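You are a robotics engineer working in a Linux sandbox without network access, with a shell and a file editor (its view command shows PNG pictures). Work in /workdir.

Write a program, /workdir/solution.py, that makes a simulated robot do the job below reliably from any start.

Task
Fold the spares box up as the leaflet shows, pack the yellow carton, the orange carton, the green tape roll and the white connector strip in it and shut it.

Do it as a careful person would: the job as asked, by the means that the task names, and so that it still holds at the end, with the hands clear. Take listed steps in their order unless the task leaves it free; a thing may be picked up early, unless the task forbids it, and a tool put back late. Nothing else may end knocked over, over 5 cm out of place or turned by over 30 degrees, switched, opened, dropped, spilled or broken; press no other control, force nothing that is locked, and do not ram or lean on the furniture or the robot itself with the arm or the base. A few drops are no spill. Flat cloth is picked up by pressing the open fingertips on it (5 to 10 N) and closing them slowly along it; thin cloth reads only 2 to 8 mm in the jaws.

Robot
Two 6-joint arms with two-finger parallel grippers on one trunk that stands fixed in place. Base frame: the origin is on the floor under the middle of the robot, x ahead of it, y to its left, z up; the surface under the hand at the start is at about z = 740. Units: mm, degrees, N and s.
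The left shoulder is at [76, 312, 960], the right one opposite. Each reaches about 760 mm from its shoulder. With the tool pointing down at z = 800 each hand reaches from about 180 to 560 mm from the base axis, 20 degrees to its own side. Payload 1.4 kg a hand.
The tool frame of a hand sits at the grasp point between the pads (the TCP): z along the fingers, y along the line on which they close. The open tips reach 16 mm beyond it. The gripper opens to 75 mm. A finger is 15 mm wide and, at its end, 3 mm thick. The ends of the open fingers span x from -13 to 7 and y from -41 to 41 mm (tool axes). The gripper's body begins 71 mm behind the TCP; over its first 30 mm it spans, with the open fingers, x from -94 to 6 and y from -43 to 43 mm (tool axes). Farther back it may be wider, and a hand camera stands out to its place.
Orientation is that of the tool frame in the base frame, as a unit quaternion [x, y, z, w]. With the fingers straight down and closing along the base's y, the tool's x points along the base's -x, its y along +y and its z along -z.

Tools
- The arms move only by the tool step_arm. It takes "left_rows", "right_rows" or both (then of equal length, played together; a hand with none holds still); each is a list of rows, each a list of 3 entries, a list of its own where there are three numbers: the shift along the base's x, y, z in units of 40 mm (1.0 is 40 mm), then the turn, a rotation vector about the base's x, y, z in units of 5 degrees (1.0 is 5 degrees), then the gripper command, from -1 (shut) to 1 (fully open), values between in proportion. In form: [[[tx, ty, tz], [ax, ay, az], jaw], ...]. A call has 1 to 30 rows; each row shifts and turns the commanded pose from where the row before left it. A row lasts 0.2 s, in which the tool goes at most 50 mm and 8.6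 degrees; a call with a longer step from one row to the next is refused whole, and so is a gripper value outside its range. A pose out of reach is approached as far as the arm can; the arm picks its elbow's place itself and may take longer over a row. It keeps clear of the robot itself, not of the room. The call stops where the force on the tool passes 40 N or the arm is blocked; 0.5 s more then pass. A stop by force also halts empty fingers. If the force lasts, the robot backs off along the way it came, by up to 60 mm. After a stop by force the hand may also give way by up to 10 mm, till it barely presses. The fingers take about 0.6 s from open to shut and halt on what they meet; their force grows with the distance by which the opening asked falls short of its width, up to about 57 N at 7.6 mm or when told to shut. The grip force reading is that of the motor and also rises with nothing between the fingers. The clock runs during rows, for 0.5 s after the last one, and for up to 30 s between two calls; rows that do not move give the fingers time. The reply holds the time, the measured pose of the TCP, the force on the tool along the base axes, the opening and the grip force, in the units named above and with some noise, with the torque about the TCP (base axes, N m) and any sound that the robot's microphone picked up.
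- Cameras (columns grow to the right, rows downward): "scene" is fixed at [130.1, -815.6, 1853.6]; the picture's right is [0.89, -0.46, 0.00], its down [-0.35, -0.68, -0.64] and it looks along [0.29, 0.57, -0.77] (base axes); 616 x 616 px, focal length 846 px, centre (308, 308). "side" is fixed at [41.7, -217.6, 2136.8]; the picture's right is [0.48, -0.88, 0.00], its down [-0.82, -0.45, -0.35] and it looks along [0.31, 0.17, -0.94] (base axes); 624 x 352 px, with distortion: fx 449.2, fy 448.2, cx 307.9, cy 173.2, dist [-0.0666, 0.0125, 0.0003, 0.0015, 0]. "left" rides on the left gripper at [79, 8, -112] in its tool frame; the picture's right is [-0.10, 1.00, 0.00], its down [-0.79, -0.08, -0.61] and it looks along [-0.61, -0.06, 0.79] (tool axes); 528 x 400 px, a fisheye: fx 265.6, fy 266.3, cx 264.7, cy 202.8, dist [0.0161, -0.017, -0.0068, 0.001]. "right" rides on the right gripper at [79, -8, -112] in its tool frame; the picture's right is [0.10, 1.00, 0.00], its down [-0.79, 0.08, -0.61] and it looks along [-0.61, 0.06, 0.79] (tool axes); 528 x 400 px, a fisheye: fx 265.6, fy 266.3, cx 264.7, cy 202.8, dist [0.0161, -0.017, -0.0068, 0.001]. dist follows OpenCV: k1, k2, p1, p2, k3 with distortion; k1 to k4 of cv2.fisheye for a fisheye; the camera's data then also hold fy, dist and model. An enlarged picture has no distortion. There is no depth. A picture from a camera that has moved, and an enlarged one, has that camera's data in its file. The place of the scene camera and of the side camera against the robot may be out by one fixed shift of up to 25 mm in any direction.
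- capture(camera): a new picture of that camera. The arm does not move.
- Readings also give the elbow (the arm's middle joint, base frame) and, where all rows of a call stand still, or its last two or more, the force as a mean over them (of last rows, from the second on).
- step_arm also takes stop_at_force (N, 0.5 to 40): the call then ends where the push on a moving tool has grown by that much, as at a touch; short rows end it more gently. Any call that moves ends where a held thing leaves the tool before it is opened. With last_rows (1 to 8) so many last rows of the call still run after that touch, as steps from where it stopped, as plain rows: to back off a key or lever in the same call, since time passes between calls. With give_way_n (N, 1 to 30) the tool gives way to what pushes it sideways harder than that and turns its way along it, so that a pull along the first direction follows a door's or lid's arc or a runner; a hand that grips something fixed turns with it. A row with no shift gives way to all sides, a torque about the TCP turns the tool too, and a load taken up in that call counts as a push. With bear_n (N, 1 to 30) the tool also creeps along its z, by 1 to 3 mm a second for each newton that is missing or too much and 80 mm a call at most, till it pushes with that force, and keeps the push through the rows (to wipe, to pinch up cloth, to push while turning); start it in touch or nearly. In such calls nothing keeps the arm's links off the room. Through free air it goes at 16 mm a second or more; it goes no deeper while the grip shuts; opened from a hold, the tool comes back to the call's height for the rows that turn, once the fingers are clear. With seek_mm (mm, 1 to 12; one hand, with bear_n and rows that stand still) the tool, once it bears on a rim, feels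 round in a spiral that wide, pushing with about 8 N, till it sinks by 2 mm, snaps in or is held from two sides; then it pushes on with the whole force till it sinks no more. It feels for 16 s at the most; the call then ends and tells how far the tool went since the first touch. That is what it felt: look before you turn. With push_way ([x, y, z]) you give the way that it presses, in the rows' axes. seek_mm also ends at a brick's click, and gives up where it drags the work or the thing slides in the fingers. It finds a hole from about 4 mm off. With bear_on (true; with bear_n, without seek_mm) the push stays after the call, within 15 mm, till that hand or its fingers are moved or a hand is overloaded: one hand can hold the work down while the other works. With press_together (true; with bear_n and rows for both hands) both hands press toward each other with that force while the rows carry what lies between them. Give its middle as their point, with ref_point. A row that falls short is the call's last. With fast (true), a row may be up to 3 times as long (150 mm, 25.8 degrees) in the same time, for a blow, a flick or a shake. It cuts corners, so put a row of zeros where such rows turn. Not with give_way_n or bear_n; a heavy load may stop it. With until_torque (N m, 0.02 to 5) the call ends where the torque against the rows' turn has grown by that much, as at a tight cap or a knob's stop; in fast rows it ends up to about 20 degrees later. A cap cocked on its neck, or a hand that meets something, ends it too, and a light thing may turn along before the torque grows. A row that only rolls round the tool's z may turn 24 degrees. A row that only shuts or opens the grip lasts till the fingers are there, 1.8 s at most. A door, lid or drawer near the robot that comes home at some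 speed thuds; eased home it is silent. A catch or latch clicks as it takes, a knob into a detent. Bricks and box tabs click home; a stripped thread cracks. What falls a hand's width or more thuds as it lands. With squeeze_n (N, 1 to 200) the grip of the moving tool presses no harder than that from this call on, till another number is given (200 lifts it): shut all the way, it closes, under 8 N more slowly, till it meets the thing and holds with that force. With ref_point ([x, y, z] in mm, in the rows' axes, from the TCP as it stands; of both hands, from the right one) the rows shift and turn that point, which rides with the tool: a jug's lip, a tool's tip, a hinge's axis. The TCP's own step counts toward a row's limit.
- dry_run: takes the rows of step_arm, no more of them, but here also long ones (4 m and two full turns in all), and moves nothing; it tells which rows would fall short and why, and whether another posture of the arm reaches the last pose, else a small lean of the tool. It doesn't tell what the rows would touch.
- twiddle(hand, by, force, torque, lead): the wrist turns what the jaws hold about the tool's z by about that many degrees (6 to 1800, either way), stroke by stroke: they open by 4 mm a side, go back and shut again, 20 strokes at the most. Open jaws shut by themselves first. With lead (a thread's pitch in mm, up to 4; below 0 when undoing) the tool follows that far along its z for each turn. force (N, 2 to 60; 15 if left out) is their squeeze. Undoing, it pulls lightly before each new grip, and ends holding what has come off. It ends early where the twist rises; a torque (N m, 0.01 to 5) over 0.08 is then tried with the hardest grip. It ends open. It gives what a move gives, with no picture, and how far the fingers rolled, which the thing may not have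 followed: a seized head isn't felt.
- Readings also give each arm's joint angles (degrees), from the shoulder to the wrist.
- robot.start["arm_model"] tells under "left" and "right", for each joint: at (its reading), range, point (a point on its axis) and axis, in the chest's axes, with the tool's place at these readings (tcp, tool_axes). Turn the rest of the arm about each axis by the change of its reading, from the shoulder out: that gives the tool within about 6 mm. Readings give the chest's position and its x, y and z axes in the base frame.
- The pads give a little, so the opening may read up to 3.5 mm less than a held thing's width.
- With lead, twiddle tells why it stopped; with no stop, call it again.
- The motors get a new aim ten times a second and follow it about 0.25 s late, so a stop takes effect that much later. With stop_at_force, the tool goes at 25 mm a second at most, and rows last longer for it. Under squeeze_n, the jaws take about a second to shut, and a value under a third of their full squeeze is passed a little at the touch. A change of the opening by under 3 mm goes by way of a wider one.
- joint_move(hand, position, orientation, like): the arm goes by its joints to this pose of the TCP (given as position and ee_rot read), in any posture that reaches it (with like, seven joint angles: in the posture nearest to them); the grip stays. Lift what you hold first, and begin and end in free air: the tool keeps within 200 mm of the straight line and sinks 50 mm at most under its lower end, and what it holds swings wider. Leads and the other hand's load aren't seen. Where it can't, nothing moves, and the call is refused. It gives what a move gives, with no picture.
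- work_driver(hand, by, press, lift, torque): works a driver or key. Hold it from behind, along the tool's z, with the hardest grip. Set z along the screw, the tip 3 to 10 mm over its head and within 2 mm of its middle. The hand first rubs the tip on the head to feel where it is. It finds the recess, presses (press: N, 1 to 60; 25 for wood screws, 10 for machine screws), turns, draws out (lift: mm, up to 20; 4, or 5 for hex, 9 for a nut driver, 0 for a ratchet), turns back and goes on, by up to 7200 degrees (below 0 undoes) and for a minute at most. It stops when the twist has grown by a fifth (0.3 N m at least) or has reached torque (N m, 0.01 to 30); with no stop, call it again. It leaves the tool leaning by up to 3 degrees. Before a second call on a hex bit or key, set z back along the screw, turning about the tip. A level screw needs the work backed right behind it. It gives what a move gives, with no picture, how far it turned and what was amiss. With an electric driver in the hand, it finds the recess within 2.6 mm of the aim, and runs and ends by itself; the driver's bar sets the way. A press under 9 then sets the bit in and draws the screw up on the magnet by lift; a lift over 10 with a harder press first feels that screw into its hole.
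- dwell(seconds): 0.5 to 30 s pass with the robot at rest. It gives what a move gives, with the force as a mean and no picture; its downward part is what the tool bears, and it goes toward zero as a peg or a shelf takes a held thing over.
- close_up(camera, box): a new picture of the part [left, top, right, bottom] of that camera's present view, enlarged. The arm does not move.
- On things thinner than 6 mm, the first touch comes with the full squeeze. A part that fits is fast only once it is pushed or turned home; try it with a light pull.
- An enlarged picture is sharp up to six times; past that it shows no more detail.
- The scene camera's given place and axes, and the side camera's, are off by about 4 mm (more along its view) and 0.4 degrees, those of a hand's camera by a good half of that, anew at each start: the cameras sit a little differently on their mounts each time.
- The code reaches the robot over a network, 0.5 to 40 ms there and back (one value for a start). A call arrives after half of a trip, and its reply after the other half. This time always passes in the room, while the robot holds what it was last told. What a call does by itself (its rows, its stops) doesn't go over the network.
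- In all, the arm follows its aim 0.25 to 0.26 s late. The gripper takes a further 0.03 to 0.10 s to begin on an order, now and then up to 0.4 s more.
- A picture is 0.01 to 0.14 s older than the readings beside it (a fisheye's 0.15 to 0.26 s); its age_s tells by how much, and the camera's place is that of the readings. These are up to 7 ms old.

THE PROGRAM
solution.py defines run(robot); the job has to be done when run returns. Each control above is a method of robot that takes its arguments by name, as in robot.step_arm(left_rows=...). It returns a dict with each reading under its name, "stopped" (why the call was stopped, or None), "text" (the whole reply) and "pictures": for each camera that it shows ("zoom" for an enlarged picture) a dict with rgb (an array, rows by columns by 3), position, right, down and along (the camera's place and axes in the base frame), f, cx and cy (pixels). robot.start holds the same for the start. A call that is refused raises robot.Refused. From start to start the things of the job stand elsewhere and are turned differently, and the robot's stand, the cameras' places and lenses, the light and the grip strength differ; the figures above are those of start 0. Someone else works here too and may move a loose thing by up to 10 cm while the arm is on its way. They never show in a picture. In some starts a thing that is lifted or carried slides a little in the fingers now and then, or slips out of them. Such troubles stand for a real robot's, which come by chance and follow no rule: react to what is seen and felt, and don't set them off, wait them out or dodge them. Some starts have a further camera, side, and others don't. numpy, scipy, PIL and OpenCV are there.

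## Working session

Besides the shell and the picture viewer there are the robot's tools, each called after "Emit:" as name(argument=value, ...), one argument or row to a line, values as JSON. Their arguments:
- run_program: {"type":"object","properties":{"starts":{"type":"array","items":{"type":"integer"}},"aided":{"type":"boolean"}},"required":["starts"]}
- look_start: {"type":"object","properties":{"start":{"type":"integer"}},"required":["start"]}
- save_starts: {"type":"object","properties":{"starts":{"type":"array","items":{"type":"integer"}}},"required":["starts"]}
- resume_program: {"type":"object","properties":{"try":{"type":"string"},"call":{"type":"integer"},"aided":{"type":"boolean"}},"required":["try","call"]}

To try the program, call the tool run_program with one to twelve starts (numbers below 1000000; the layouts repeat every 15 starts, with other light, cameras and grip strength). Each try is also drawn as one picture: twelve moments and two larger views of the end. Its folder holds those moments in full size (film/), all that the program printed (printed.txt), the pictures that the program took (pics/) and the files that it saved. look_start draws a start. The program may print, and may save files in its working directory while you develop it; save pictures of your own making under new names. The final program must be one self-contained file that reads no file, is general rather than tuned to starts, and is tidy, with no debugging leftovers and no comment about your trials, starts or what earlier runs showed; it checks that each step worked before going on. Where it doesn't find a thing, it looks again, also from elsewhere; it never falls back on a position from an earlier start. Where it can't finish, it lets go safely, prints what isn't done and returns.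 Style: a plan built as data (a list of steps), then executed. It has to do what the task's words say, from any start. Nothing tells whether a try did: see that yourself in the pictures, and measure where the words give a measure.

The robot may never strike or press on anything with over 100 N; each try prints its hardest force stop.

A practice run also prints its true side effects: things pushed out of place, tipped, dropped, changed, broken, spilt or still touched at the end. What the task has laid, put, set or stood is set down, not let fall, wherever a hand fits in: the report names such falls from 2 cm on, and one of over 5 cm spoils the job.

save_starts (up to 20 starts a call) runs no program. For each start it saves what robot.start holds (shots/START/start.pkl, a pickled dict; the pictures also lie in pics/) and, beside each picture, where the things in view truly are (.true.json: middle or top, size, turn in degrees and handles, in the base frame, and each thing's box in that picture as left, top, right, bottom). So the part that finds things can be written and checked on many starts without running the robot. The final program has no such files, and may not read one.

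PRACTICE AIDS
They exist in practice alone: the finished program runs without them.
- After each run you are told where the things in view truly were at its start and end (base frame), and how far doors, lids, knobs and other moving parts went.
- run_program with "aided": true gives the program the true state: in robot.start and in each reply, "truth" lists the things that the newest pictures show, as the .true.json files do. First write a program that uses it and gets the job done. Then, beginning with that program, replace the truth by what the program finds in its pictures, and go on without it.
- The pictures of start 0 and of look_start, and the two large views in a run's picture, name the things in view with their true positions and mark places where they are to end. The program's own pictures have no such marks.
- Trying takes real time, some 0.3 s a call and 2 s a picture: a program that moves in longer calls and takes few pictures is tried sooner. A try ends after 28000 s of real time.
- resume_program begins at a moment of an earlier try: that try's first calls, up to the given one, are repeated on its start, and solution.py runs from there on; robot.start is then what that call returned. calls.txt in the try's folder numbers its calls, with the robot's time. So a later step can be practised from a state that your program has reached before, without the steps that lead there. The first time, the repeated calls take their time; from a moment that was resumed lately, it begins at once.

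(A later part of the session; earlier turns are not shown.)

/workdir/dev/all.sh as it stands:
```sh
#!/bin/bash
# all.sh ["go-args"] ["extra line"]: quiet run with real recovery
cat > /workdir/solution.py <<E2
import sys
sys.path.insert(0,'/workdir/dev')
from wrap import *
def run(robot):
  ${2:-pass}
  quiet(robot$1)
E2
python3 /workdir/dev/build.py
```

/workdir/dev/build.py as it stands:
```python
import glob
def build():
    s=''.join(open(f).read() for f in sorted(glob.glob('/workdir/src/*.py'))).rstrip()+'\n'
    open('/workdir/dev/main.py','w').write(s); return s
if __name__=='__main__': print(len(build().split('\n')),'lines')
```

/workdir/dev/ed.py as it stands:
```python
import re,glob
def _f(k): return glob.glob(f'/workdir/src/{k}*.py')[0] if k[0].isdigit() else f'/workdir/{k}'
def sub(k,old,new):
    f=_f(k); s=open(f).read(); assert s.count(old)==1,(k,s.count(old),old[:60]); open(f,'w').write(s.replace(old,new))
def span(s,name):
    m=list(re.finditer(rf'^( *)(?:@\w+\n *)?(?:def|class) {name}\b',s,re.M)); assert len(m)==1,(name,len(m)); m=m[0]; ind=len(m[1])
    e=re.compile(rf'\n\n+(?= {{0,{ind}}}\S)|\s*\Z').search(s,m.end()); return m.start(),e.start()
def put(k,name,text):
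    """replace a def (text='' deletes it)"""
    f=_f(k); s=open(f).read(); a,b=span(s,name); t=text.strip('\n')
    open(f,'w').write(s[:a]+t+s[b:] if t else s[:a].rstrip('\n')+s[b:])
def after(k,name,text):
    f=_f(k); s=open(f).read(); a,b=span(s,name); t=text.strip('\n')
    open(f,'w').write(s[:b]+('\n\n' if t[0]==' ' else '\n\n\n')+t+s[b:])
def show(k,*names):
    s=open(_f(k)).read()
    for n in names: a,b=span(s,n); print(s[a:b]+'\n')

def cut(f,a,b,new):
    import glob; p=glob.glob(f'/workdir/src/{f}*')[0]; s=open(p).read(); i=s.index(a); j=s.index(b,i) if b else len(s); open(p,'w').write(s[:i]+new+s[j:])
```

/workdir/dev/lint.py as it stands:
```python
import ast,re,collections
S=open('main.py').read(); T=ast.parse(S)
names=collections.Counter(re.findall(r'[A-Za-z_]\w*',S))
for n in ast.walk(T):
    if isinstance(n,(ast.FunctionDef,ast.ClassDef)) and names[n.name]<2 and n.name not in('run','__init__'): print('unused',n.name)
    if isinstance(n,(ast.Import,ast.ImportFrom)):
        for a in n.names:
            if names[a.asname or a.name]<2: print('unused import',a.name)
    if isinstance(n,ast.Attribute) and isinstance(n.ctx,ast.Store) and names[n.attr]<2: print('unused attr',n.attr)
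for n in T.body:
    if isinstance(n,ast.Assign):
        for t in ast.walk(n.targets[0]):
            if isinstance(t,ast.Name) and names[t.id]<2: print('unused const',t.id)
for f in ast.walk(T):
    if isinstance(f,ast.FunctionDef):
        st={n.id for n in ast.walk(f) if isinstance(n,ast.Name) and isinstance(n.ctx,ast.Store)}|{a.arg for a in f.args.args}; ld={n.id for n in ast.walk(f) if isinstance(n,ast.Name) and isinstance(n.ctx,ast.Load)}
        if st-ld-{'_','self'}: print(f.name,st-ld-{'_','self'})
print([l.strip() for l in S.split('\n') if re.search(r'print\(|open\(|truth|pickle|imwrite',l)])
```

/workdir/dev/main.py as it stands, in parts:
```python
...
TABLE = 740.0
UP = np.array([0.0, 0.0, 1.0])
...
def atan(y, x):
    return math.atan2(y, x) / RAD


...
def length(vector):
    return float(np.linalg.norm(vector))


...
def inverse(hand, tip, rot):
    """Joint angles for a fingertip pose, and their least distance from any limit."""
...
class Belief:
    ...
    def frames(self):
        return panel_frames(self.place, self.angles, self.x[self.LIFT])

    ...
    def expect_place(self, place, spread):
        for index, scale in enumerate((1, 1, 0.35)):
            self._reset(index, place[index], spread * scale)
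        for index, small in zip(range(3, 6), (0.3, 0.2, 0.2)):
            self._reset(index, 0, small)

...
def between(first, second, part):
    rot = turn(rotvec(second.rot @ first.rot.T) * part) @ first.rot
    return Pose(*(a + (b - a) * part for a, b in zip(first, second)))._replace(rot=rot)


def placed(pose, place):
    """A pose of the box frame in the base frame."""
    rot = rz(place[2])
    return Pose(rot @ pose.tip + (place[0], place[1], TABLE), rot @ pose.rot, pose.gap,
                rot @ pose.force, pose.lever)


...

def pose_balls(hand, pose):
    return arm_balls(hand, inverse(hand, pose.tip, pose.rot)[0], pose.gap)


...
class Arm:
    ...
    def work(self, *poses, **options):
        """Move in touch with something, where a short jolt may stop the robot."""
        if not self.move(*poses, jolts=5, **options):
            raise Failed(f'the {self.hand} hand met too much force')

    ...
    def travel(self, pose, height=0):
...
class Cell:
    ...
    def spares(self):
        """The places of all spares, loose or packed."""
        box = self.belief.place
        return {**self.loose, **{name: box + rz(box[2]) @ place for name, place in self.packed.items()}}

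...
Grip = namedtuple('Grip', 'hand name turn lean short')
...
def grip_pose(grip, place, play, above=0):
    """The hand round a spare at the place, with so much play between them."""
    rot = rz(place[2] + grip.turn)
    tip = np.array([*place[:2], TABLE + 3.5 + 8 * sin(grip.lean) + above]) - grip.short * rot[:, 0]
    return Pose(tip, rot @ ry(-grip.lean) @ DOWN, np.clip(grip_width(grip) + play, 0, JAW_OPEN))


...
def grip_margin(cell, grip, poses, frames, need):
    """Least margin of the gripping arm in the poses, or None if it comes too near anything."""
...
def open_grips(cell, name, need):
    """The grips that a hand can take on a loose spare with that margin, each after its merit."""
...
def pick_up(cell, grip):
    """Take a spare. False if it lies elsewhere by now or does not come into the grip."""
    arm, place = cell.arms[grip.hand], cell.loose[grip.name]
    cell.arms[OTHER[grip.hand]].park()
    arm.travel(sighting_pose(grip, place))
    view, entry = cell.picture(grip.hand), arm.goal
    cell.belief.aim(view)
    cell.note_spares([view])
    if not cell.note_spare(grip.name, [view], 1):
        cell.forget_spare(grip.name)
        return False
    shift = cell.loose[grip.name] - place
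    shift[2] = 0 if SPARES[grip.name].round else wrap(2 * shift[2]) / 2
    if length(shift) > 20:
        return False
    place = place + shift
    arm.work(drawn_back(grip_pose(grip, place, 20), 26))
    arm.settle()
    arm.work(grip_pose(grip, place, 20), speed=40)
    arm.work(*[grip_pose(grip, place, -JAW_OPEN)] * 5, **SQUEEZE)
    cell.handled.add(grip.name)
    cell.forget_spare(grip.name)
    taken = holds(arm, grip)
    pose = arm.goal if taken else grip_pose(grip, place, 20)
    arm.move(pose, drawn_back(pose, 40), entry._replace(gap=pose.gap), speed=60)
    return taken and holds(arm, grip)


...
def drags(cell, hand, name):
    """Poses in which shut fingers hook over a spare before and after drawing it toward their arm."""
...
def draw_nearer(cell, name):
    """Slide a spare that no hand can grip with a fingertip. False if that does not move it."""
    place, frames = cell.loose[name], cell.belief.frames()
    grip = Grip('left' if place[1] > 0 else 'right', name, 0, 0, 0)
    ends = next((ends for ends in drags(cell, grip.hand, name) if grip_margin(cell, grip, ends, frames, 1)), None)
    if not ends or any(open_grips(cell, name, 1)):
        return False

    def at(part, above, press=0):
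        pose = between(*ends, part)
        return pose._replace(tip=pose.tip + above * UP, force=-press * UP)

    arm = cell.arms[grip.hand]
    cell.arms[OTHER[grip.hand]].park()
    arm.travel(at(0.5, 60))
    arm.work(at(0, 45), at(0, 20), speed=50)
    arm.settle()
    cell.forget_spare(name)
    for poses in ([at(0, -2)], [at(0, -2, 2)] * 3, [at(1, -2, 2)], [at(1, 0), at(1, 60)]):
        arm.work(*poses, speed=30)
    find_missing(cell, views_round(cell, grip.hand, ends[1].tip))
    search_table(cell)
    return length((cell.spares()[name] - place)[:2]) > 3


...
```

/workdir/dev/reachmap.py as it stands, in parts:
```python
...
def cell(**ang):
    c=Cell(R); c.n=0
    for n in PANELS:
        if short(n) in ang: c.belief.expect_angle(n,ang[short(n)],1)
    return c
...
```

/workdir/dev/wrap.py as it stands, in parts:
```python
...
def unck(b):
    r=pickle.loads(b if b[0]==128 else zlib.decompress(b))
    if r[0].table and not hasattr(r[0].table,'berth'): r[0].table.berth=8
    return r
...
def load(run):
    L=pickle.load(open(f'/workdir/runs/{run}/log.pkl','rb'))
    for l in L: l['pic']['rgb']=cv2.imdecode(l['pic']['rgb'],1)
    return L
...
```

View /workdir/runs/143_start1009/pics/809_left.png

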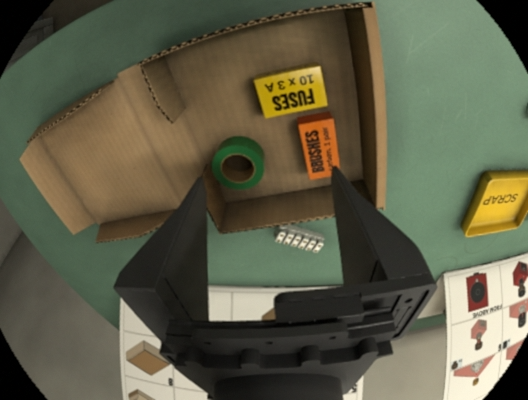

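```bash
cd /workdir/dev && export OMP_NUM_THREADS=1 OPENBLAS_NUM_THREADS=1 && grep -n "_replace(tip=.*UP" ../src/*; cat ../src/70_folds*
```

```text
../src/60_cell.py:303:        arm.travel(pose._replace(tip=pose.tip + 12 * UP))
../src/60_cell.py:312:            arm.work(light, light._replace(tip=light.tip + 25 * UP), speed=40)
../src/70_folds.py:395:        return pose._replace(tip=pose.tip - TABLE * UP)
../src/75_pack.py:267:        return pose._replace(tip=pose.tip + above * UP, force=-press * UP)

# ---------------------------------------------------------------- ways to fold

SIDES = ['left side', 'right side']
EARS = ['left front ear', 'right front ear', 'left back ear', 'right back ear']
WINGS = ['left lid wing', 'right lid wing']
FRONT = ['front wall', 'wall top', 'inner wall', *EARS[:2]]
LID = ['back wall', 'lid', 'lid flap', *WINGS]
SIZE = {'left side': 48, 'right side': 48, 'left lid wing': 40.5, 'right lid wing': 40.5,
        'lid flap': 39, 'inner wall': 45.3, 'front wall': 56}
PRESS = 19
CREEP = 12  # seconds for which a fold is held so that it sets


def springs_back_to(angle):
    return 0.62 * angle - 4


class Site:
    """Frame on the table under a crease: x outward across it, y along it, z up."""

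    def __init__(self, name, facing, along=0, lean=0):
        panel = PANELS[name]
        self.axes = rz(atan(*panel.outward[::-1]))
        self.origin = np.array([*panel.crease, 0]) + self.axes[:, 1] * along
        self.facing, self.lean = facing, lean

    def pose(self, out, up, tilt, gap, shift=0, press=0, at=0):
        """The hand with its jaws across the crease and its top leaning outward by tilt.

        The point (out, up) lies on the line of the fingertips, shift outward of their middle;
        the hand presses down on the point of that line that lies at outward of their middle.
        """
        rot = self.axes @ ry(tilt) @ rx(self.lean) @ rz(-90 * self.facing) @ DOWN
        tip = self.origin + self.axes @ [out, 0, up] - rot[:, 1] * self.facing * shift
        return Pose(tip, rot, gap, -press * UP, np.array([0, at * self.facing, 0.0]))

    def pinning(self, pin, roll, gap, press=PRESS, up=2):
        """The inner fingertip stands so far inside the crease and the hand rolls inward on it."""
        return self.pose(-pin, up, -roll, gap, -gap / 2, press, -gap / 2)

    def swung(self, pose, angle):
        """The pose folded up about the crease."""
        rot, pivot = turn(-self.axes[:, 1] * angle), self.origin + UP * CARD / 2
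        return pose._replace(tip=pivot + rot @ (pose.tip - pivot), rot=rot @ pose.rot)


def lift_edge(site, size, angle, roll):
    """Pinch a low panel between its edge and its crease and roll it up.

    The outer fingertip stays on the table until the inner one has slid to the crease.
    """
    span = size * cos(angle)

    def beyond(out, up, tilt, gap=JAW_OPEN, press=0):
        return site.pose(span + out, up, tilt, gap, gap / 2, press)

    clear = 5 + angle / 10
    gaps = np.arange(span + 3, JAW_OPEN - 2.5, 3.2)[::-1]
    slide = [beyond(np.interp(gap, (62 - angle / 2, JAW_OPEN), (-4, clear)), -1, atan(CARD, gap),
                    gap, 13) for gap in gaps]
    pinch = [beyond(-4, -1, tilt, span + 1, press) for tilt, press in ((3, 15), (2, 17), (0.5, PRESS))]
    pinch += [site.pinning(0, part, span - 2, PRESS * min(1, 1.4 - part / 80))
              for part in (2, 5, 8, *range(12, roll, 5), roll)]
    pinch = [pose._replace(gap=span - 12) for pose in pinch]
    opening = [site.pinning(0, min(roll, part), gap, 6) for part, gap in
               zip(np.linspace(roll, 36, 5), np.linspace(span - 2, size + 14, 5))]
    return [Leg([beyond(clear, 16 + size * sin(angle), 4), beyond(clear, 4, 4)], {}, SETTLE),
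            Leg([beyond(clear, -1, 3.5), beyond(clear, -1, 2.5, press=13)] + slide,
                {'speed': 12, **FULL}),
            *(Leg(pinch[part], {'squeeze_n': 16}) for part in np.s_[:3, 3:5, 5:7, 7:9]),
            Leg(pinch[9:], {'squeeze_n': 16}, CREEP / 2),
            Leg(opening + [site.pinning(pin, min(roll, 36) * part, size + 14, 0, up)
                           for pin, part, up in ((1, 1, 8), (22, 0.8, 45))])]


def face_grip(site, size, angle, tilt):
    """Legs that take a raised panel flat between the pads, and the poses of that grip."""
    depth = min((size * sin(angle) - 2 - 13 * sin(abs(site.lean))) / cos(tilt), size - 15)
    skew = depth * cos(angle + tilt) / sin(angle + tilt)
    clear = np.interp(angle, (15, 60), (5, 18))

    def at(fold, lean, gap, deeper=0, shift=0, press=0):
        return site.pose(size * cos(fold) - (depth + deeper) * sin(lean),
                         size * sin(fold) + CARD / 2 - (depth + deeper) * cos(lean),
                         lean, gap, shift, press)

    def gripping(fold, gap=0, press=0, drawn=False):
        return at(fold, 90 - fold, gap, -depth - 14 if drawn else 0, 0, press)

    wide = skew + clear + 18
    shut = [at(angle, tilt, gap, 1, max(skew / 2, gap / 2 - clear * gap / wide))
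            for gap in [*np.linspace(wide, 0, 6), 0, 0]]
    return [Leg([at(angle, tilt, wide, deeper, wide / 2 - clear) for deeper in (-depth - 16, -depth - 6)],
                {}, SETTLE),
            Leg(shut + [gripping(90 - tilt)], {'speed': 40, **FULL})], gripping


def bend_over(site, size, angle, tilt, roll):
    """Grip a raised panel and bend it past upright."""
    legs, gripping = face_grip(site, size, angle, tilt)
    rest = max(angle, springs_back_to(90 + roll)) + 8
    return legs + [
        Leg([gripping(fold, press=5) for fold in np.linspace(90 - tilt, 90 + roll, 10)[1:]],
            {'speed': 40}, CREEP),
        Leg([gripping(fold, press=2) for fold in np.linspace(90 + roll, rest, 6)]
            + [gripping(rest, gap) for gap in (5, 10, 20, 40)] + [gripping(rest, 40, drawn=True)])]


def press_over(site, size, angle, fold, slope):
    """Lay a steep panel over with a face of the shut fingers that flattens to the slope on the way.

    At first the face slides up along the panel's edge, so that friction helps to raise it.
    """
    upright, corner = (np.interp(abs(site.facing), (1, 1.5, 2), values) for values in ((82, 53, 45), (3, 8, 10)))
    near, rest = min(fold - 24, 132), springs_back_to(fold) + 12

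    def at(bend, beside=0, above=0):
        face = np.interp(bend, (105, 140), (60, slope))
        slant, reach = min(face, 180 - bend), np.interp(bend, (50, 100), (27, 15))
        return site.pose(size * cos(bend) + reach * cos(slant) + corner + beside,
                         size * sin(bend) - reach * sin(slant) + 7 * sin(abs(site.lean)) + above, face - upright, 0)

    def pushing(bend):
        way = site.axes @ [-sin(min(bend, 147)), 0, cos(min(bend, 147))]
        return at(bend)._replace(force=way * np.interp(bend - angle, (0, 45, 75), (0, 3.3, 5)))

    return [Leg([at(angle, 8, above) for above in (45, 12)], {'speed': 70}, SETTLE),
            Leg([at(angle, 8)] + [pushing(bend) for bend in np.linspace(angle, near, 10)], {'speed': 30, **FULL}),
            Leg([pushing(near + (fold - near) * part) for part in (0.1, 0.4, 0.7, 0.9, 1)],
                {'speed': 30, 'most': 3}, CREEP),
            Leg([at(*values) for values in np.linspace((fold, 0, 0), (rest, 0, 8), 5)] + [at(rest, 5, 40)],
                {'speed': 60})]


def raise_ways(belief, name, fold):
    """Ways to bring a side, wing, flap or wall further toward the given fold.

    The flap is taken off its middle, so that the flank of the hand clears the wings.
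    """
    size, angle, ways = SIZE[name], belief.angle(name), []
    spots = (30, -30, 45, -45) if 'flap' in name else (0, 45, -45) if 'side' in name else (0, 18, -18)
    carried = [other for other in PANELS if _hangs_on(other, name)]

    def offer(reached, cost, legs, held=False):
        if springs_back_to(reached) > angle + 4 or reached >= fold:
            ways.append(Way(3 * min(reached, fold) - cost - abs(along) / 10, legs, carried,
                            {name: springs_back_to(reached)}, held=held))

    for facing, along in itertools.product((1, -1), spots):
        for roll in (26, 32, 40, 48, 56) if angle < 45 else ():
            offer(angle + roll, 0, lift_edge(Site(name, facing, along), size, max(angle, 0), roll))
        tilts = {min(limit, max(0, slope - angle)) for slope in (52, 65, 85) for limit in (8, 50)}
        rolls = {min(roll, fold - 90) for roll in (5, 25, 45, 62)}
        for lean in (0, 22, -22) if fold > 90 else ():
            site = Site(name, facing, along, lean)
            for tilt, roll in itertools.product(tilts, rolls):
                if angle < 50 and angle + tilt > 51 and size * sin(angle) > 8 + abs(lean) / 3:
                    offer(90 + roll, (abs(lean) - tilt) / 2, bend_over(site, size, angle, tilt, roll))
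    for facing, along, lean, slope in itertools.product((2, 1.5, -1.5, 1, -1), spots, (0, 22, -22),
                                                        (30, 42) if angle > 46 else ()):
        site = Site(name, facing, along, lean)
        offer(fold, abs(lean) + slope - 30, press_over(site, size, angle, fold, slope), True)
    return ways


def wing_ways(belief, name):
    """A wing should end leaning in a little, so it is pressed further down only if less was too little."""
    return raise_ways(belief, name, np.interp(belief.angle(name), (78, 82, 89), (157, 162, 159)))


def ear_ways(belief, name):
    """Ways to take an ear between the pads and turn it about its crease."""
    panel, ways = PANELS[name], []
    side, angle = panel.parent, belief.angle(name)
    upward = np.array([np.sign(panel.crease[0]), 0, 0])
    outward = np.array([*panel.outward, 0.0])

    def at(fold, lean, gap, height=24, skew=0):
        angles = belief.angles
        angles[[NUMBER[side], NUMBER[name]]] = lean, fold
        rots, shifts = panel_frames((0, 0, 0), angles)
        rot, shift = rots[NUMBER[name]], shifts[NUMBER[name]] - TABLE * UP
        point = (np.array([PANELS[side].crease[0], panel.crease[1], 0]) + upward * height
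                 + outward * (35 + 8 * facing))
        axes = np.array([outward * facing, np.cross(outward * facing, upward), -upward]).T
        return Pose(rot @ point + shift, rot @ turn(crease_axis(panel) * skew) @ axes, gap)

    for facing, skew, lean, top in itertools.product((1, -1), (0, 25), (82, 92), (135, 148)[:1 + ('back' in name)]):
        first, rest = angle + skew, springs_back_to(top)
        shut = [at(angle + skew * part, lean, 40 * (1 - part), 24, skew * (1 - part))
                for part in (0.25, 0.5, 0.75, 1, 1, 1)]
        if rest > angle + 5:
            ways.append(Way(2 * (top - 135) - skew / 5 - lean / 2, [
                Leg([at(angle, lean, 40, height, skew) for height in (62, 24)], {'speed': 60}),
                Leg(shut + [at(fold, 88, 0) for fold in np.linspace(first, (first + top) / 2, 6)], FULL),
                Leg([at(fold, 88, 0) for fold in np.linspace((first + top) / 2, top + 4, 6)], {}, CREEP),
                Leg([at(fold, 88, 0) for fold in np.linspace(top, rest + 12, 5)]
                    + [at(rest + 5, 86, gap) for gap in (8, 16, 30, 40)] + [at(rest + 5, lean, 40, 66)])],
                [name, side], {name: rest}, {side: belief.angle(side)}, True))
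    return ways


def front_wall_ways(belief, name):
    """Ways to grip the inner wall and swing the front wall up by it."""
    start, angle, ways = belief.angle(name), belief.bend('inner wall'), []
    for facing, tilt, bend in itertools.product((1, -1), (50, 40, 30), (40, 25, 10)):
        wall = Site(name, facing)
        legs, gripping = face_grip(Site('inner wall', facing), SIZE['inner wall'], angle, tilt)
        legs = [leg._replace(poses=[wall.swung(pose, start) for pose in leg.poses]) for leg in legs]
        ways.append(Way(tilt + bend / 2, legs + [
            Leg([wall.swung(gripping(inner)._replace(force=-3 * wall.axes[:, 0] - UP), fold)
                 for fold, inner in np.linspace((start, 90 - tilt), (92, bend), 12)], {'most': 8}, CREEP),
            Leg([wall.swung(gripping(inner), fold) for fold, inner in np.linspace((92, bend), (58, 32), 5)]
                + [wall.swung(gripping(32, *values), 58) for values in ((5,), (15,), (40,), (40, 0, True))])],
            FRONT, {name: 52, 'inner wall': 30}, held=True))
    return ways


def wall_top_ways(belief, name):
    """Ways to break the wall top's first crease while the pads hold its second one flat."""
    wall, ways = belief.angle('front wall'), []
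    for facing, roll in itertools.product((1, -1), (55, 48, 40)):
        site, last = Site('front wall', facing, 18 * facing), min(60, roll + 10)

        def at(fold, roll, gap, shift=0, radius=46, above=0, press=0):
            return site.pose(radius * cos(fold) - above * sin(roll),
                             radius * sin(fold) + CARD / 2 + above * cos(roll), -roll, gap, shift, press)

        grip = [at(wall + (78 - wall) * part, -12, 50 * (1 - part), -14 * (1 - part))
                ._replace(force=-1.8 * part * site.axes[:, 0]) for part in (0, 0.2, 0.4, 0.6, 0.8, 1, 1, 1)]
        bend = [at(fold, part, 0, 0, 47.5, press=3)
                for fold, part in zip(np.linspace(78, last, 10), np.linspace(-12, roll, 10))]
        back = [at(last, part, 0, 0, 48) for part in np.linspace(roll, 24, 4)]
        ways.append(Way(roll, [
            Leg([at(wall, -5, 50, -14, above=72), at(wall, -5, 50, -14, above=62)], {}, SETTLE),
            Leg(grip, {'speed': 50, **FULL}),
            Leg(bend[:5], {'most': 14}),
            Leg(bend[5:], {'most': 14}, CREEP),
            Leg(back + [at(last, 24, gap, 0, 48, above) for gap, above in ((6, 0), (16, 3), (40, 12), (40, 66))])],
            FRONT, {name: 24}, {'front wall': wall, 'wall top': 37}, True))
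    return ways


def inner_wall_ways(belief, name):
    """Ways to press the inner wall down over the ears, pinch it upright and push its tabs home.

    The pinch leans inward, which lifts the tabs as they slide over the base. For the last push
    the hand leans along the wall, so that the edge of its body bears on the wall top.
    """
    wall, start, ways = belief.angle(name), belief.bend('inner wall'), []
    for facing, lean in itertools.product((1, -1), (8, 18, 0)):
        site = Site(name, facing, 55 * facing)

        def at(out, up, gap=68, press=0, tilt=lean):
            return site.pose(out, up, tilt, gap, -gap / 2, press, -gap / 2)

        def on_face(fold, bend, above=0):
            out, up = (48.5 * f(fold) + 7 * f(fold + 0.7 * bend) + 36 * f(fold + bend)
                       + (CARD / 2 + above) * f(fold + bend - 90) for f in (cos, sin))
            return at(out, up + CARD / 2)

        def astride(aside, up, press, gap=4):
            pose = Site(name, facing, 55 * facing, aside * facing).pose(-3, up, -press / 8, gap, 0, press)
            return pose._replace(lever=PALM)

        push = [on_face(*angles) for angles in np.linspace((wall, start), (72, start + 8), 4)]
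        over = [at(*values) for values in ((-23, 74, 68, 0), (-28, 68, 68, 1), (-31, 62, 68, 1), (-33, 56, 68, 2),
                                           (-34, 50, 68, 2), (-34, 44, 62, 3), (-33, 38, 54, 3), (-32, 32, 44, 3),
                                           (-29, 26, 34, 3))]
        ways.append(Way(-abs(lean - 8), [
            Leg([on_face(wall, start, above) for above in (40, 12)], {'speed': 60}, SETTLE),
            Leg(push + [pose for pose in over if pose.tip[2] < push[-1].tip[2]],
                {'speed': 40, 'most': 8, **FULL}, within=14),
            Leg([at(-27, 20, 33, 3, -4), at(-23, 14, 32, 3, -13)]),
            Leg([at(out, 13, gap, 5, -13) for out, gap in ((-18, 24), (-13, 16), (-8, 8), (-8, 4), (-8, 4))],
                {'squeeze_n': 40}),
            Leg([astride(0, 12, 2)], {'squeeze_n': 9}),
            Leg([astride(15, 10, 0), astride(26, 13, 8), astride(26, 13, 17)]),
            *(Leg([astride(26, 13, 22)] * 3 + [astride(26, 13, 22, 13)], {'jolts': 2, 'squeeze_n': squeeze}, 3)
              for squeeze in (9, 30)),
            Leg([astride(20, 13, 0, 13), site.pose(-3.5, 25, 0, 40), site.pose(-3.5, 70, 0, 40)], FULL)],
            FRONT + SIDES + ['base'], {name: 89.5, 'inner wall': 92},
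            {'wall top': 87, **dict.fromkeys(SIDES + EARS[:2], 89)}, True, dict(zip(FRONT, (52, 48, 62)))))
    return ways


def wall_grips():
    """Pairs of legs with which the helping hand takes hold of a finished wall and leaves it."""
    for facing, side in itertools.product((1, -1), (1, -1)):
        for site, out in ((Site('front wall', facing, 40 * side), -3.5),
                          (Site('right side' if side > 0 else 'left side', facing, -25 * side, 22 * side), 0)):
            def leg(*values):
                poses = [site.pose(out, 29, 0, gap, 0, press) for _, gap, press in values]
                return Leg([drawn_back(pose, drawn) for pose, (drawn, _, _) in zip(poses, values)],
                           {'speed': 60, **FULL}, 0, True)

            yield (leg((55, 34, 0), (0, 34, 0), (0, 18, 0), *[(0, 0, 0)] * 3, (0, 0, 6)),
                   leg((0, 0, 0), (0, 18, 0), (0, 34, 0), (55, 34, 0)))


def back_wall_ways(belief, name):
    """Ways to swing the lid up by a wing, so that its creases are broken and it stays off the table."""
    start, ways = (belief.angle('back wall'), belief.angle(name)), []
    for side, facing, lean, lift in itertools.product((1, -1), (1, -1), (48, 36, 12), (72, 62, 55)):
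        if facing != side and lean > 12:
            continue
        angle, wing = belief.angle(WINGS[side > 0]) + 2, Site(WINGS[side > 0], facing, -10 * side, -lean * side)

        def at(fold, bend, gap=0, drawn=0):
            pose = drawn_back(wing.pose(18 * cos(angle), 18 * sin(angle) + CARD / 2, 90 - angle, gap), drawn)
            return Site('back wall', 1).swung(Site('lid', 1).swung(pose, bend), fold)

        bent, rest = (lift - 26, 28), (springs_back_to(lift) - 12, 12)
        legs = [Leg([at(*start, 30, drawn) for drawn in (75, 55)], {}, SETTLE),
                Leg([at(*start, gap) for gap in (30, 20, 10, 0, 0, 0)], {'speed': 60, **FULL}),
                Leg([at(*angles) for angles in np.linspace(start, (lift, 0), 7)], {'most': 5}, CREEP),
                Leg([at(*angles) for angles in np.linspace((lift, 0), bent, 4)], {'most': 5}, CREEP / 2),
                Leg([at(*angles) for angles in np.linspace(bent, rest, 4)]
                    + [at(*rest, gap) for gap in (6, 18, 30)] + [at(*rest, 30, 70)], {'speed': 70})]
        ways += [Way(lift - lean / 5 + (angle - 95) / 2, [grip, *legs, leave], LID + FRONT + SIDES,
                     {'back wall': 18, name: 8}) for grip, leave in wall_grips()]
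    return ways


def lid_ways(belief, name):
    """Ways to push the lid over from behind while the helping hand holds the box and tucks the flap.

    The push begins at the lid's crease and only ever slides away from it, so that the back wall
    is upright when the wings go in. The lower finger backs that wall up, also against the tuck.
    """
    wall, lid, ways = belief.angle('back wall'), belief.angle(name), []
    for facing, front_facing, tilt in itertools.product((1, -1), (1, -1), (54, 47, 40)):
        hinge, front = Site('back wall', facing), Site('front wall', front_facing)

        def at(fold, bend, reach, gap=0, above=0, press=0):
            above += (153 - reach) * math.tan(np.clip(98 - tilt - fold - bend, 0, 50) * RAD)
            out, up = (48.2 * f(fold) + reach * f(fold + bend) + (2 + above) * f(fold + bend - 90)
                       for f in (cos, sin))
            return hinge.pose(out, max(up + CARD / 2, 6), tilt, gap, -gap / 2, press, -gap / 2)

        def run(first, last, count):
            return [at(*values) for values in np.linspace(first, last, count)]

        def astride(fold, bend, above=0, press=0):
            gap = np.interp(bend, (30, 52, 62, 80), (13 / cos(tilt), 26 / cos(tilt), 74, 42 / sin(tilt)))
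            return at(fold, bend, (gap * cos(tilt) - 4) / sin(bend), gap, above, press)

        def on_top(out, up, lean=32, gap=0, press=0):
            return front.pose(out, up, lean, gap, 0, press)

        def tuck(rise, flap, beyond=0):
            return front.pose(153.3 * cos(rise) + 26 * cos(flap - rise) - 161.6 - beyond,
                              153.3 * sin(rise) - 26 * sin(flap - rise) + 49.6, 44 - rise, 40, 20, 0, 20)

        leaning, bend = np.multiply((0.56, 0.44), 123 - tilt), np.clip(lid + 4, 30, 56)
        lifting = run((wall, lid, 125), (*leaning, 115), 5) if wall + lid < 108 - tilt else []
        under = at(wall, lid, 125, above=10) if lifting else at(*leaning, 18, above=8)
        raising = [Leg(lifting + [at(*leaning, 18)], {'speed': 70}),
                   Leg(run((*leaning, 18), (92, 28, 18), 6), {'speed': 30, 'most': 5}, CREEP)]
        if wall > 38:
            under, raising = astride(wall, bend, 12), []
        ways.append(Way(tilt / 2, [
            Leg([on_top(-3.5, 100), on_top(-3.5, 60)], {}, SETTLE, True),
            Leg([on_top(-3.5, 53), on_top(-3.5, 52, press=12)], {'speed': 15}, 0, True),
            Leg([under._replace(tip=under.tip + step) for step in ((0, 50, 80), (0, 50, 0), 0)]),
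            *raising,
            Leg([astride(max(wall, 48), bend, 6)], {'speed': 60}),
            Leg([astride(fold, bend) for fold in (60, 72, 84, 92, 92)], {'speed': 30, 'most': 5}),
            Leg([astride(91, angle) for angle in np.linspace(bend, 62, 7)], {'speed': 25, 'most': 6}, within=8),
            Leg([astride(90, 62, press=1.5)]),
            Leg([on_top(-3.5, 52), on_top(-3.5, 62), on_top(50, 75), on_top(60, 130, 20, 40),
                 on_top(20, 165, 5, 40)], {}, 0, True, {'back wall': 89, 'lid': 60}),
            Leg([tuck(40, 50), tuck(33, 50)], {'speed': 50}, SETTLE, True),
            Leg([tuck(28, 62), tuck(27, 80)], {'speed': 30}, 0, True),
            Leg([astride(94, 62)]),
            Leg([tuck(*values) for values in ((27, 96, 3), (26, 112, 7), (24, 122, 10), (20, 122, 10), (15, 122, 10),
                                              (10, 116, 8), (6, 112, 7))], {'speed': 30, 'most': 5}, 0, True),
            Leg([astride(90, 83), astride(90, 84, press=4)], {'speed': 40}),
            Leg([tuck(11, 104), tuck(12, 60), on_top(-5, 90, 25, 40), on_top(-18, 90, -3, 22)], {'speed': 50}, 0, True),
            Leg([on_top(-18, 52, -3, 22), on_top(-18, 51, -3, 22, 7)], {'speed': 25}, 2 * CREEP, True),
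            Leg([astride(90, 88), drawn_back(astride(90, 88), 70)], {'speed': 40}),
            Leg([on_top(-18, 52, -3, 22), on_top(-18, 110, -3, 22)], {'speed': 40}, 0, True)],
            LID + FRONT, {'back wall': 88, name: 93}, {'lid flap': 85, **dict.fromkeys(WINGS + EARS[2:], 90)}))
    return ways


def slide_ways(belief, goal):
    """Ways to slide the box to a place by a standing side."""
    start, ways = belief.place, []
    step = np.r_[(rz(-start[2]) @ (goal - start))[:2], goal[2] - start[2]]

    def along_the_way(pose, part=1.0):
        pose = placed(pose, step * part)
        return pose._replace(tip=pose.tip - TABLE * UP)

    for name, facing, along in itertools.product(('left side', 'right side'), (1, -1), (0, 35, -35)):
        angle, site = belief.angle(name), Site(name, facing, along)
        for lean in (max(angle, 75), 90) if angle > 55 else ():
            def at(radius, gap):
                return site.pose(radius * cos(lean), radius * sin(lean) + 1.4, 90 - lean, gap)
            ways.append(Way(20 - abs(along) / 10 - abs(lean - angle) / 3, [
                Leg([at(64, 44), at(27, 44)], {'speed': 60}),
                Leg([at(27, gap) for gap in (30, 20, 10, 0, 0, 0)]
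                    + [along_the_way(at(28, 0), part) for part in np.linspace(0, 1, 8)],
                    {'speed': 70, 'spin': 20, **FULL}),
                Leg([along_the_way(at(*values)) for values in ((28, 10), (28, 44), (64, 44))])],
                [name], moves={name: angle}))
    return ways
```

```bash
cd /workdir/runs; grep -o '\[drag [a-z]*\] [0-9]* [A-Za-z]* [-0-9,]*' */trace.txt | tail -50; for d in 143_*; do echo $d $(wc -l < $d/calls.txt); done
```

```text
138_start259/trace.txt:[drag white] 632 True 567,94,63
143_start1000 1231
143_start1001 734
143_start1002 787
143_start1003 695
143_start1004 788
143_start1005 722
143_start1006 753
143_start1007 974
143_start1008 694
143_start1009 754
143_start1010 897
143_start1011 732
```

```bash
cd /workdir/dev && export OMP_NUM_THREADS=1 OPENBLAS_NUM_THREADS=1 && python3 - <<'EOF'
from ed import *
sub('50','''def pose_balls(hand, pose):''','''def lifted(pose, distance):
    return pose._replace(tip=pose.tip + distance * UP)


def pose_balls(hand, pose):''')
sub('60','arm.travel(pose._replace(tip=pose.tip + 12 * UP))','arm.travel(lifted(pose, 12))')
sub('60','arm.work(light, light._replace(tip=light.tip + 25 * UP), speed=40)','arm.work(light, lifted(light, 25), speed=40)')
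sub('70','''        pose = placed(pose, step * part)
        return pose._replace(tip=pose.tip - TABLE * UP)
''','''        return lifted(placed(pose, step * part), -TABLE)
''')
sub('75','''    ends = next((ends for ends in drags(cell, grip.hand, name) if grip_margin(cell, grip, ends, frames, 1)), None)
    if not ends or any(open_grips(cell, name, 1)):
        return False

    def at(part, above, press=0):
        pose = between(*ends, part)
        return pose._replace(tip=pose.tip + above * UP, force=-press * UP)

    arm = cell.arms[grip.hand]
''','''    ends = next((ends for ends in drags(cell, grip.hand, name)
                 if grip_margin(cell, grip, [*ends, *(lifted(end, 60) for end in ends)], frames, 1)), None)
    if not ends or cell.letdowns[name] >= 2 or any(open_grips(cell, name, 1)):
        return False

    def at(part, above, press=0):
        return lifted(between(*ends, part), above)._replace(force=-press * UP)

    arm = cell.arms[grip.hand]
    cell.letdowns[name] += 1
''')
sub('75','''    return length((cell.spares()[name] - place)[:2]) > 3
''','''    moved = length((cell.spares()[name] - place)[:2]) > 3
    cell.letdowns[name] -= moved
    return moved
''')
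sub('75','''    if length(shift) > 20:
        return False
    place = place + shift
''','''    place = place + shift
    if length(shift) > 20 or inverse(grip.hand, *grip_pose(grip, place, 0)[:2])[1] < -1:
        return False
''')
EOF
python3 build.py && python3 lint.py; cat mockall.sh mk.py | head -60
python3 - <<'EOF'
from wrap import *
import pickle, main
from main import *
ck=pickle.load(open('/workdir/runs/138_start259/ck.pkl','rb'))
c,tr=unck(ck[616]); name='white connector strip'
c.belief.expect_place(np.array((420,-100,187),float),0)
for pl in [(616,53,63),(742,197,10),(780,197,10),(800,200,100),(760,91,40),(790,60,40)]:
  c.loose[name]=np.array(pl,float)
  g=Grip('left',name,0,0,0); fr=c.belief.frames()
  for extra in (0,1):
    ends=next((e for e in drags(c,'left',name) if grip_margin(c,g,[*e,*(lifted(x,60) for x in e if extra)],fr,1)),None)
    print(pl,extra,(ends[0].tip,ends[1].tip,'lean',round(atan(length(ends[0].rot[:2,2]),-ends[0].rot[2,2]))) if ends else None)
EOF
```

```text
2262 lines
remoteness {'_angle'}
['"""Move to the best of many random guesses, so that the fit starts near the truth."""', "print(f'Stopped because {reason}. Not done:', '; '.join(left.task for left in PLAN[number:]))", "print('The box is folded, packed and shut.')"]
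#!/bin/bash
# mockall.sh "layouts A" "layouts B"
export OMP_NUM_THREADS=1 OPENBLAS_NUM_THREADS=1; cd /workdir/dev; python3 build.py
python3 mock.py $(for i in $1; do echo p$i; done) > /tmp/m1.txt 2>&1 & sleep 1; python3 mock.py $(for i in $2; do echo p$i; done) > /tmp/m2.txt 2>&1; wait
cat /tmp/m1.txt /tmp/m2.txt | sed -E 's/\[[lr] [a-z]+ m-?[0-9]+( held)?\] /./g; s/ m[0-9]+\]/]/g; s/ [0-4]s\|/|/g; s/ pick//g; s/ s0\]/]/g' | cut -c1-700
import sys
from wrap import *
ims=[]
for a in sys.argv[1:]:
    r,s,ns=a.split(':'); L={l['n']:l for l in load(f'{r}_start{s}')}
    for n in map(int,ns.split(',')):
        v=mkview(L[n]); im=L[n]['pic']['rgb'][...,::-1].copy(); m=np.zeros_like(im); m[v.mat]=(0,160,0); m[v.card]=(60,130,200); m[v.clear==0]=(70,70,70)
        cv2.putText(im,f'{s}:{n}',(3,18),0,.7,(0,255,255),2); ims.append(cv2.resize(np.hstack([im,m]),None,fx=.6,fy=.6,interpolation=cv2.INTER_AREA))
ims+=[ims[0]*0]*(len(ims)%2); cv2.imwrite('a.png',np.vstack([np.hstack(ims[i:i+2]) for i in range(0,len(ims),2)]))
(616, 53, 63) 0 (array([644.9,  40.2, 747. ]), array([553.5,  80.8, 747. ]), 'lean', 45)
(616, 53, 63) 1 (array([644.9,  40.2, 747. ]), array([553.5,  80.8, 747. ]), 'lean', 45)
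(742, 197, 10) 0 (array([781.2, 191.1, 750.7]), array([682.3, 206. , 750.7]), 'lean', 53)
(742, 197, 10) 1 (array([781.2, 191.1, 750.7]), array([682.3, 206. , 750.7]), 'lean', 53)
(780, 197, 10) 0 (array([817.2, 191.7, 754.8]), array([718. , 179.7, 754.8]), 'lean', 70)
(780, 197, 10) 1 (array([817.2, 191.7, 754.8]), array([718. , 179.7, 754.8]), 'lean', 70)
(800, 200, 100) 0 None
(800, 200, 100) 1 None
(760, 91, 40) 0 None
(760, 91, 40) 1 None
(790, 60, 40) 0 None
(790, 60, 40) 1 None
```

```bash
cd /workdir/dev && ./all.sh
```

```text
2262 lines
```

Emit:
run_program(
  starts=[1009,1000,1007,1010,274,289,288,283,272,284,270,276],
  aided=true,
)

```text
start 1009: the program ran to its end; ended at 1793 s after 748 calls; force stops 0; side effects: none; picture: runs/144_start1009/film.png
truly, at the start (base frame, mm): spares box middle [515.0, -170.0, 741.0], turned 167.0 degrees; yellow carton middle [491.0, 222.0, 749.0], turned 39.0 degrees; spares box inside top [515.0, -172.0, 743.0], turned 167.0 degrees; orange carton middle [463.0, 66.0, 749.0], turned -63.0 degrees; green tape roll middle [603.0, 177.0, 749.0], turned 12.0 degrees; white connector strip middle [623.0, 52.0, 748.0], turned 62.0 degrees; rusty burr middle [405.0, 425.0, 755.0], turned -90.0 degrees; brass thumb nut middle [405.0, 515.0, 747.0], turned -90.0 degrees; spares box right side middle [408.0, -145.0, 741.0], turned to 0.0 degrees (shut 90.0, open 0.0); ring burr middle [405.0, 590.0, 752.0], turned -90.0 degrees; new burr middle [450.0, 355.0, 755.0], turned -90.0 degrees; spares box right front ear middle [433.0, -40.0, 741.0], turned to -0.0 degrees (shut 90.0, open 0.0); spares box right back ear middle [384.0, -247.0, 741.0], turned to 0.0 degrees (shut 90.0, open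 0.0); coffee grinder middle [545.0, 515.0, 808.0], turned -90.0 degrees; spares box right lid wing middle [369.0, -351.0, 741.0], turned to 0.0 degrees (shut 90.0, open 0.0); spares box front wall middle [540.0, -67.0, 741.0], turned to -0.0 degrees (shut 90.0, open 0.0)
truly, at the end (base frame, mm): spares box middle [462.0, 58.0, 741.0], turned -179.0 degrees; yellow carton middle [492.0, 94.0, 752.0], turned 3.0 degrees; spares box inside top [462.0, 56.0, 743.0], turned -179.0 degrees; orange carton middle [416.0, 83.0, 752.0], turned -89.0 degrees; green tape roll middle [431.0, 10.0, 752.0], turned -69.0 degrees; white connector strip middle [497.0, 33.0, 751.0], turned 60.0 degrees; rusty burr middle [405.0, 425.0, 755.0], turned -90.0 degrees; brass thumb nut middle [405.0, 515.0, 747.0], turned -90.0 degrees; new burr middle [450.0, 355.0, 755.0], turned -90.0 degrees; ring burr middle [405.0, 590.0, 752.0], turned -90.0 degrees; coffee grinder middle [545.0, 515.0, 808.0], turned -90.0 degrees; spares box right front ear middle [403.0, 135.0, 766.0], turned to 89.6 degrees (shut 90.0, open 0.0); spares box wall top middle [460.0, 137.0, 789.0], turned to 91.2 degrees (shut 90.0, open 0.0); scrap tray middle [590.0, 350.0, 751.0], turned -90.0 degrees; spares box front wall middle [460.0, 140.0, 766.0], turned to 89.4 degrees (shut 90.0, open 0.0); spares box inner wall middle [460.0, 133.0, 766.0], turned to 88.1 degrees (shut 90.0, open 0.0)
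truly, parts that move: spares box right side turns from 90 (shut) to 0 (open) degrees: 0 at the start, 0 to 138.3 on the way, 89.6 at the end; spares box right front ear turns from 90 (shut) to 0 (open) degrees: -0 at the start, -5.3 to 139 on the way, 89.6 at the end; spares box right back ear turns from 90 (shut) to 0 (open) degrees: 0 at the start, -5.4 to 153.1 on the way, 89.4 at the end; spares box right lid wing turns from 90 (shut) to 0 (open) degrees: 0 at the start, 0 to 152.9 on the way, 89.7 at the end; spares box front wall turns from 90 (shut) to 0 (open) degrees: -0 at the start, -7.3 to 90.5 on the way, 89.4 at the end; spares box lid flap turns from 90 (shut) to 0 (open) degrees: 0 at the start, 0 to 104.3 on the way, 84.8 at the end; spares box lid turns from 90 (shut) to 0 (open) degrees: 0 at the start, -0.3 to 94.8 on the way, 94.8 at the end; spares box back wall turns from 90 (shut) to 0 (open) degrees: -0 at the start, -1.3 to 90.7 on the way, 87.5 at the end
['CK 748 step 13']

start 1000: the program ran to its end; ended at 2194 s after 1214 calls; force stops 0; side effects: none; picture: runs/144_start1000/film.png
truly, at the start (base frame, mm): spares box middle [406.0, -265.0, 741.0], turned -2.0 degrees; yellow carton middle [363.0, 164.0, 749.0], turned -159.0 degrees; spares box inside top [406.0, -264.0, 743.0], turned -2.0 degrees; orange carton middle [494.0, 104.0, 749.0], turned -81.0 degrees; green tape roll middle [266.0, -46.0, 749.0], turned -94.0 degrees; white connector strip middle [290.0, 187.0, 748.0], turned -113.0 degrees; coffee grinder middle [445.0, 465.0, 808.0], turned -90.0 degrees; ring burr middle [305.0, 540.0, 752.0], turned -90.0 degrees; spares box left back ear middle [299.0, -156.0, 741.0], turned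 to 0.0 degrees (shut 90.0, open 0.0); brass thumb nut middle [305.0, 465.0, 747.0], turned -90.0 degrees; spares box left lid wing middle [313.0, -52.0, 741.0], turned to 0.0 degrees (shut 90.0, open 0.0); spares box back wall middle [409.0, -160.0, 741.0], turned to -0.0 degrees (shut 90.0, open 0.0); rusty burr middle [305.0, 375.0, 755.0], turned -90.0 degrees; spares box lid middle [413.0, -59.0, 741.0], turned to 0.0 degrees (shut 90.0, open 0.0); spares box left side middle [295.0, -261.0, 741.0], turned to 0.0 degrees (shut 90.0, open 0.0); hopper lid middle [420.0, 625.0, 754.0], turned -90.0 degrees
truly, at the end (base frame, mm): spares box middle [333.0, -167.0, 741.0], turned -1.0 degrees; yellow carton middle [308.0, -195.0, 752.0], turned -179.0 degrees; spares box inside top [333.0, -165.0, 743.0], turned -1.0 degrees; orange carton middle [294.0, -130.0, 752.0], turned -117.0 degrees; green tape roll middle [364.0, -127.0, 752.0], turned 104.0 degrees; white connector strip middle [379.0, -195.0, 751.0], turned -91.0 degrees; rusty burr middle [305.0, 375.0, 755.0], turned -90.0 degrees; brass thumb nut middle [305.0, 465.0, 747.0], turned -90.0 degrees; ring burr middle [305.0, 540.0, 752.0], turned -90.0 degrees; coffee grinder middle [445.0, 465.0, 808.0], turned -90.0 degrees; new burr middle [350.0, 305.0, 755.0], turned -90.0 degrees; spares box wall top middle [332.0, -245.0, 790.0], turned to 80.5 degrees (shut 90.0, open 0.0); spares box left front ear middle [275.0, -245.0, 766.0], turned to 89.6 degrees (shut 90.0, open 0.0); spares box front wall middle [332.0, -249.0, 766.0], turned to 89.5 degrees (shut 90.0, open 0.0); spares box inner wall middle [332.0, -242.0, 767.0], turned to 98.6 degrees (shut 90.0, open 0.0); spares box lid flap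 middle [332.0, -237.0, 763.0], turned to 84.8 degrees (shut 90.0, open 0.0)
truly, parts that move: spares box left back ear turns from 90 (shut) to 0 (open) degrees: 0 at the start, -23 to 151.5 on the way, 89.4 at the end; spares box left lid wing turns from 90 (shut) to 0 (open) degrees: 0 at the start, 0 to 169.5 on the way, 100.6 at the end; spares box back wall turns from 90 (shut) to 0 (open) degrees: -0 at the start, -5 to 90.9 on the way, 87.6 at the end; spares box lid turns from 90 (shut) to 0 (open) degrees: 0 at the start, -0.2 to 95 on the way, 94.9 at the end; spares box left side turns from 90 (shut) to 0 (open) degrees: 0 at the start, 0 to 146 on the way, 89.7 at the end; spares box left front ear turns from 90 (shut) to 0 (open) degrees: -0 at the start, -22.6 to 149.2 on the way, 89.6 at the end; spares box inner wall turns from 90 (shut) to 0 (open) degrees: 0 at the start, -0.1 to 123.2 on the way, 98.6 at the end; spares box wall top turns from 90 (shut) to 0 (open) degrees: -0 at the start, -1 to 81.8 on the way, 80.5 at the end
['CK 1214 step 13']
FAILED at 568 the left side does not stay folded
FAILED at 812 the card does not give way

start 1007: the program ran to its end; ended at 1983 s after 823 calls; force stops 1, the hardest at 40 N; side effects: none; picture: runs/144_start1007/film.png
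truly, at the start (base frame, mm): spares box middle [483.0, -224.0, 741.0], turned -3.0 degrees; yellow carton middle [523.0, 201.0, 749.0], turned 176.0 degrees; spares box inside top [483.0, -223.0, 743.0], turned -3.0 degrees; orange carton middle [554.0, 128.0, 749.0], turned 44.0 degrees; green tape roll middle [410.0, 133.0, 749.0], turned 123.0 degrees; white connector strip middle [742.0, 197.0, 748.0], turned 1.0 degrees; spares box left back ear middle [377.0, -114.0, 741.0], turned to 0.0 degrees (shut 90.0, open 0.0); spares box left side middle [372.0, -219.0, 741.0], turned to 0.0 degrees (shut 90.0, open 0.0); brass thumb nut middle [355.0, 465.0, 747.0], turned -90.0 degrees; spares box left lid wing middle [392.0, -10.0, 741.0], turned to 0.0 degrees (shut 90.0, open 0.0); ring burr middle [355.0, 540.0, 752.0], turned -90.0 degrees; rusty burr middle [355.0, 375.0, 755.0], turned -90.0 degrees; spares box back wall middle [488.0, -119.0, 741.0], turned to -0.0 degrees (shut 90.0, open 0.0); spares box left front ear middle [368.0, -326.0, 741.0], turned to -0.0 degrees (shut 90.0, open 0.0); spares box lid middle [492.0, -18.0, 741.0], turned to 0.0 degrees (shut 90.0, open 0.0); coffee grinder middle [495.0, 465.0, 808.0], turned -90.0 degrees
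truly, at the end (base frame, mm): spares box middle [366.0, -149.0, 741.0], turned 10.0 degrees; yellow carton middle [388.0, -92.0, 752.0], turned 10.0 degrees; spares box inside top [366.0, -147.0, 743.0], turned 10.0 degrees; orange carton middle [331.0, -123.0, 752.0], turned -81.0 degrees; green tape roll middle [402.0, -174.0, 752.0], turned 155.0 degrees; white connector strip middle [339.0, -190.0, 751.0], turned -171.0 degrees; brass thumb nut middle [355.0, 465.0, 747.0], turned -90.0 degrees; rusty burr middle [355.0, 375.0, 755.0], turned -90.0 degrees; ring burr middle [355.0, 540.0, 752.0], turned -90.0 degrees; spares box left front ear middle [324.0, -236.0, 765.0], turned to 89.6 degrees (shut 90.0, open 0.0); spares box wall top middle [380.0, -226.0, 789.0], turned to 91.8 degrees (shut 90.0, open 0.0); new burr middle [400.0, 305.0, 755.0], turned -90.0 degrees; spares box front wall middle [380.0, -230.0, 766.0], turned to 89.4 degrees (shut 90.0, open 0.0); spares box inner wall middle [379.0, -223.0, 766.0], turned to 87.4 degrees (shut 90.0, open 0.0); coffee grinder middle [495.0, 465.0, 808.0], turned -90.0 degrees; spares box lid flap middle [378.0, -218.0, 763.0], turned to 84.8 degrees (shut 90.0, open 0.0)
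truly, parts that move: spares box left back ear turns from 90 (shut) to 0 (open) degrees: 0 at the start, -11 to 151.6 on the way, 89.5 at the end; spares box left side turns from 90 (shut) to 0 (open) degrees: 0 at the start, 0 to 141.3 on the way, 90.6 at the end; spares box left lid wing turns from 90 (shut) to 0 (open) degrees: 0 at the start, 0 to 165.6 on the way, 98.2 at the end; spares box back wall turns from 90 (shut) to 0 (open) degrees: -0 at the start, -5.4 to 90.9 on the way, 87.6 at the end; spares box left front ear turns from 90 (shut) to 0 (open) degrees: -0 at the start, -10.7 to 139.7 on the way, 89.6 at the end; spares box lid turns from 90 (shut) to 0 (open) degrees: 0 at the start, -0.2 to 94.9 on the way, 94.9 at the end; spares box inner wall turns from 90 (shut) to 0 (open) degrees: 0 at the start, -0.1 to 111.2 on the way, 87.4 at the end; spares box wall top turns from 90 (shut) to 0 (open) degrees: -0 at the start, -2 to 96.6 on the way, 91.8 at the end
['CK 823 step 13']

start 1010: the program ran to its end; ended at 2048 s after 837 calls; force stops 0; side effects: none; picture: runs/144_start1010/film.png
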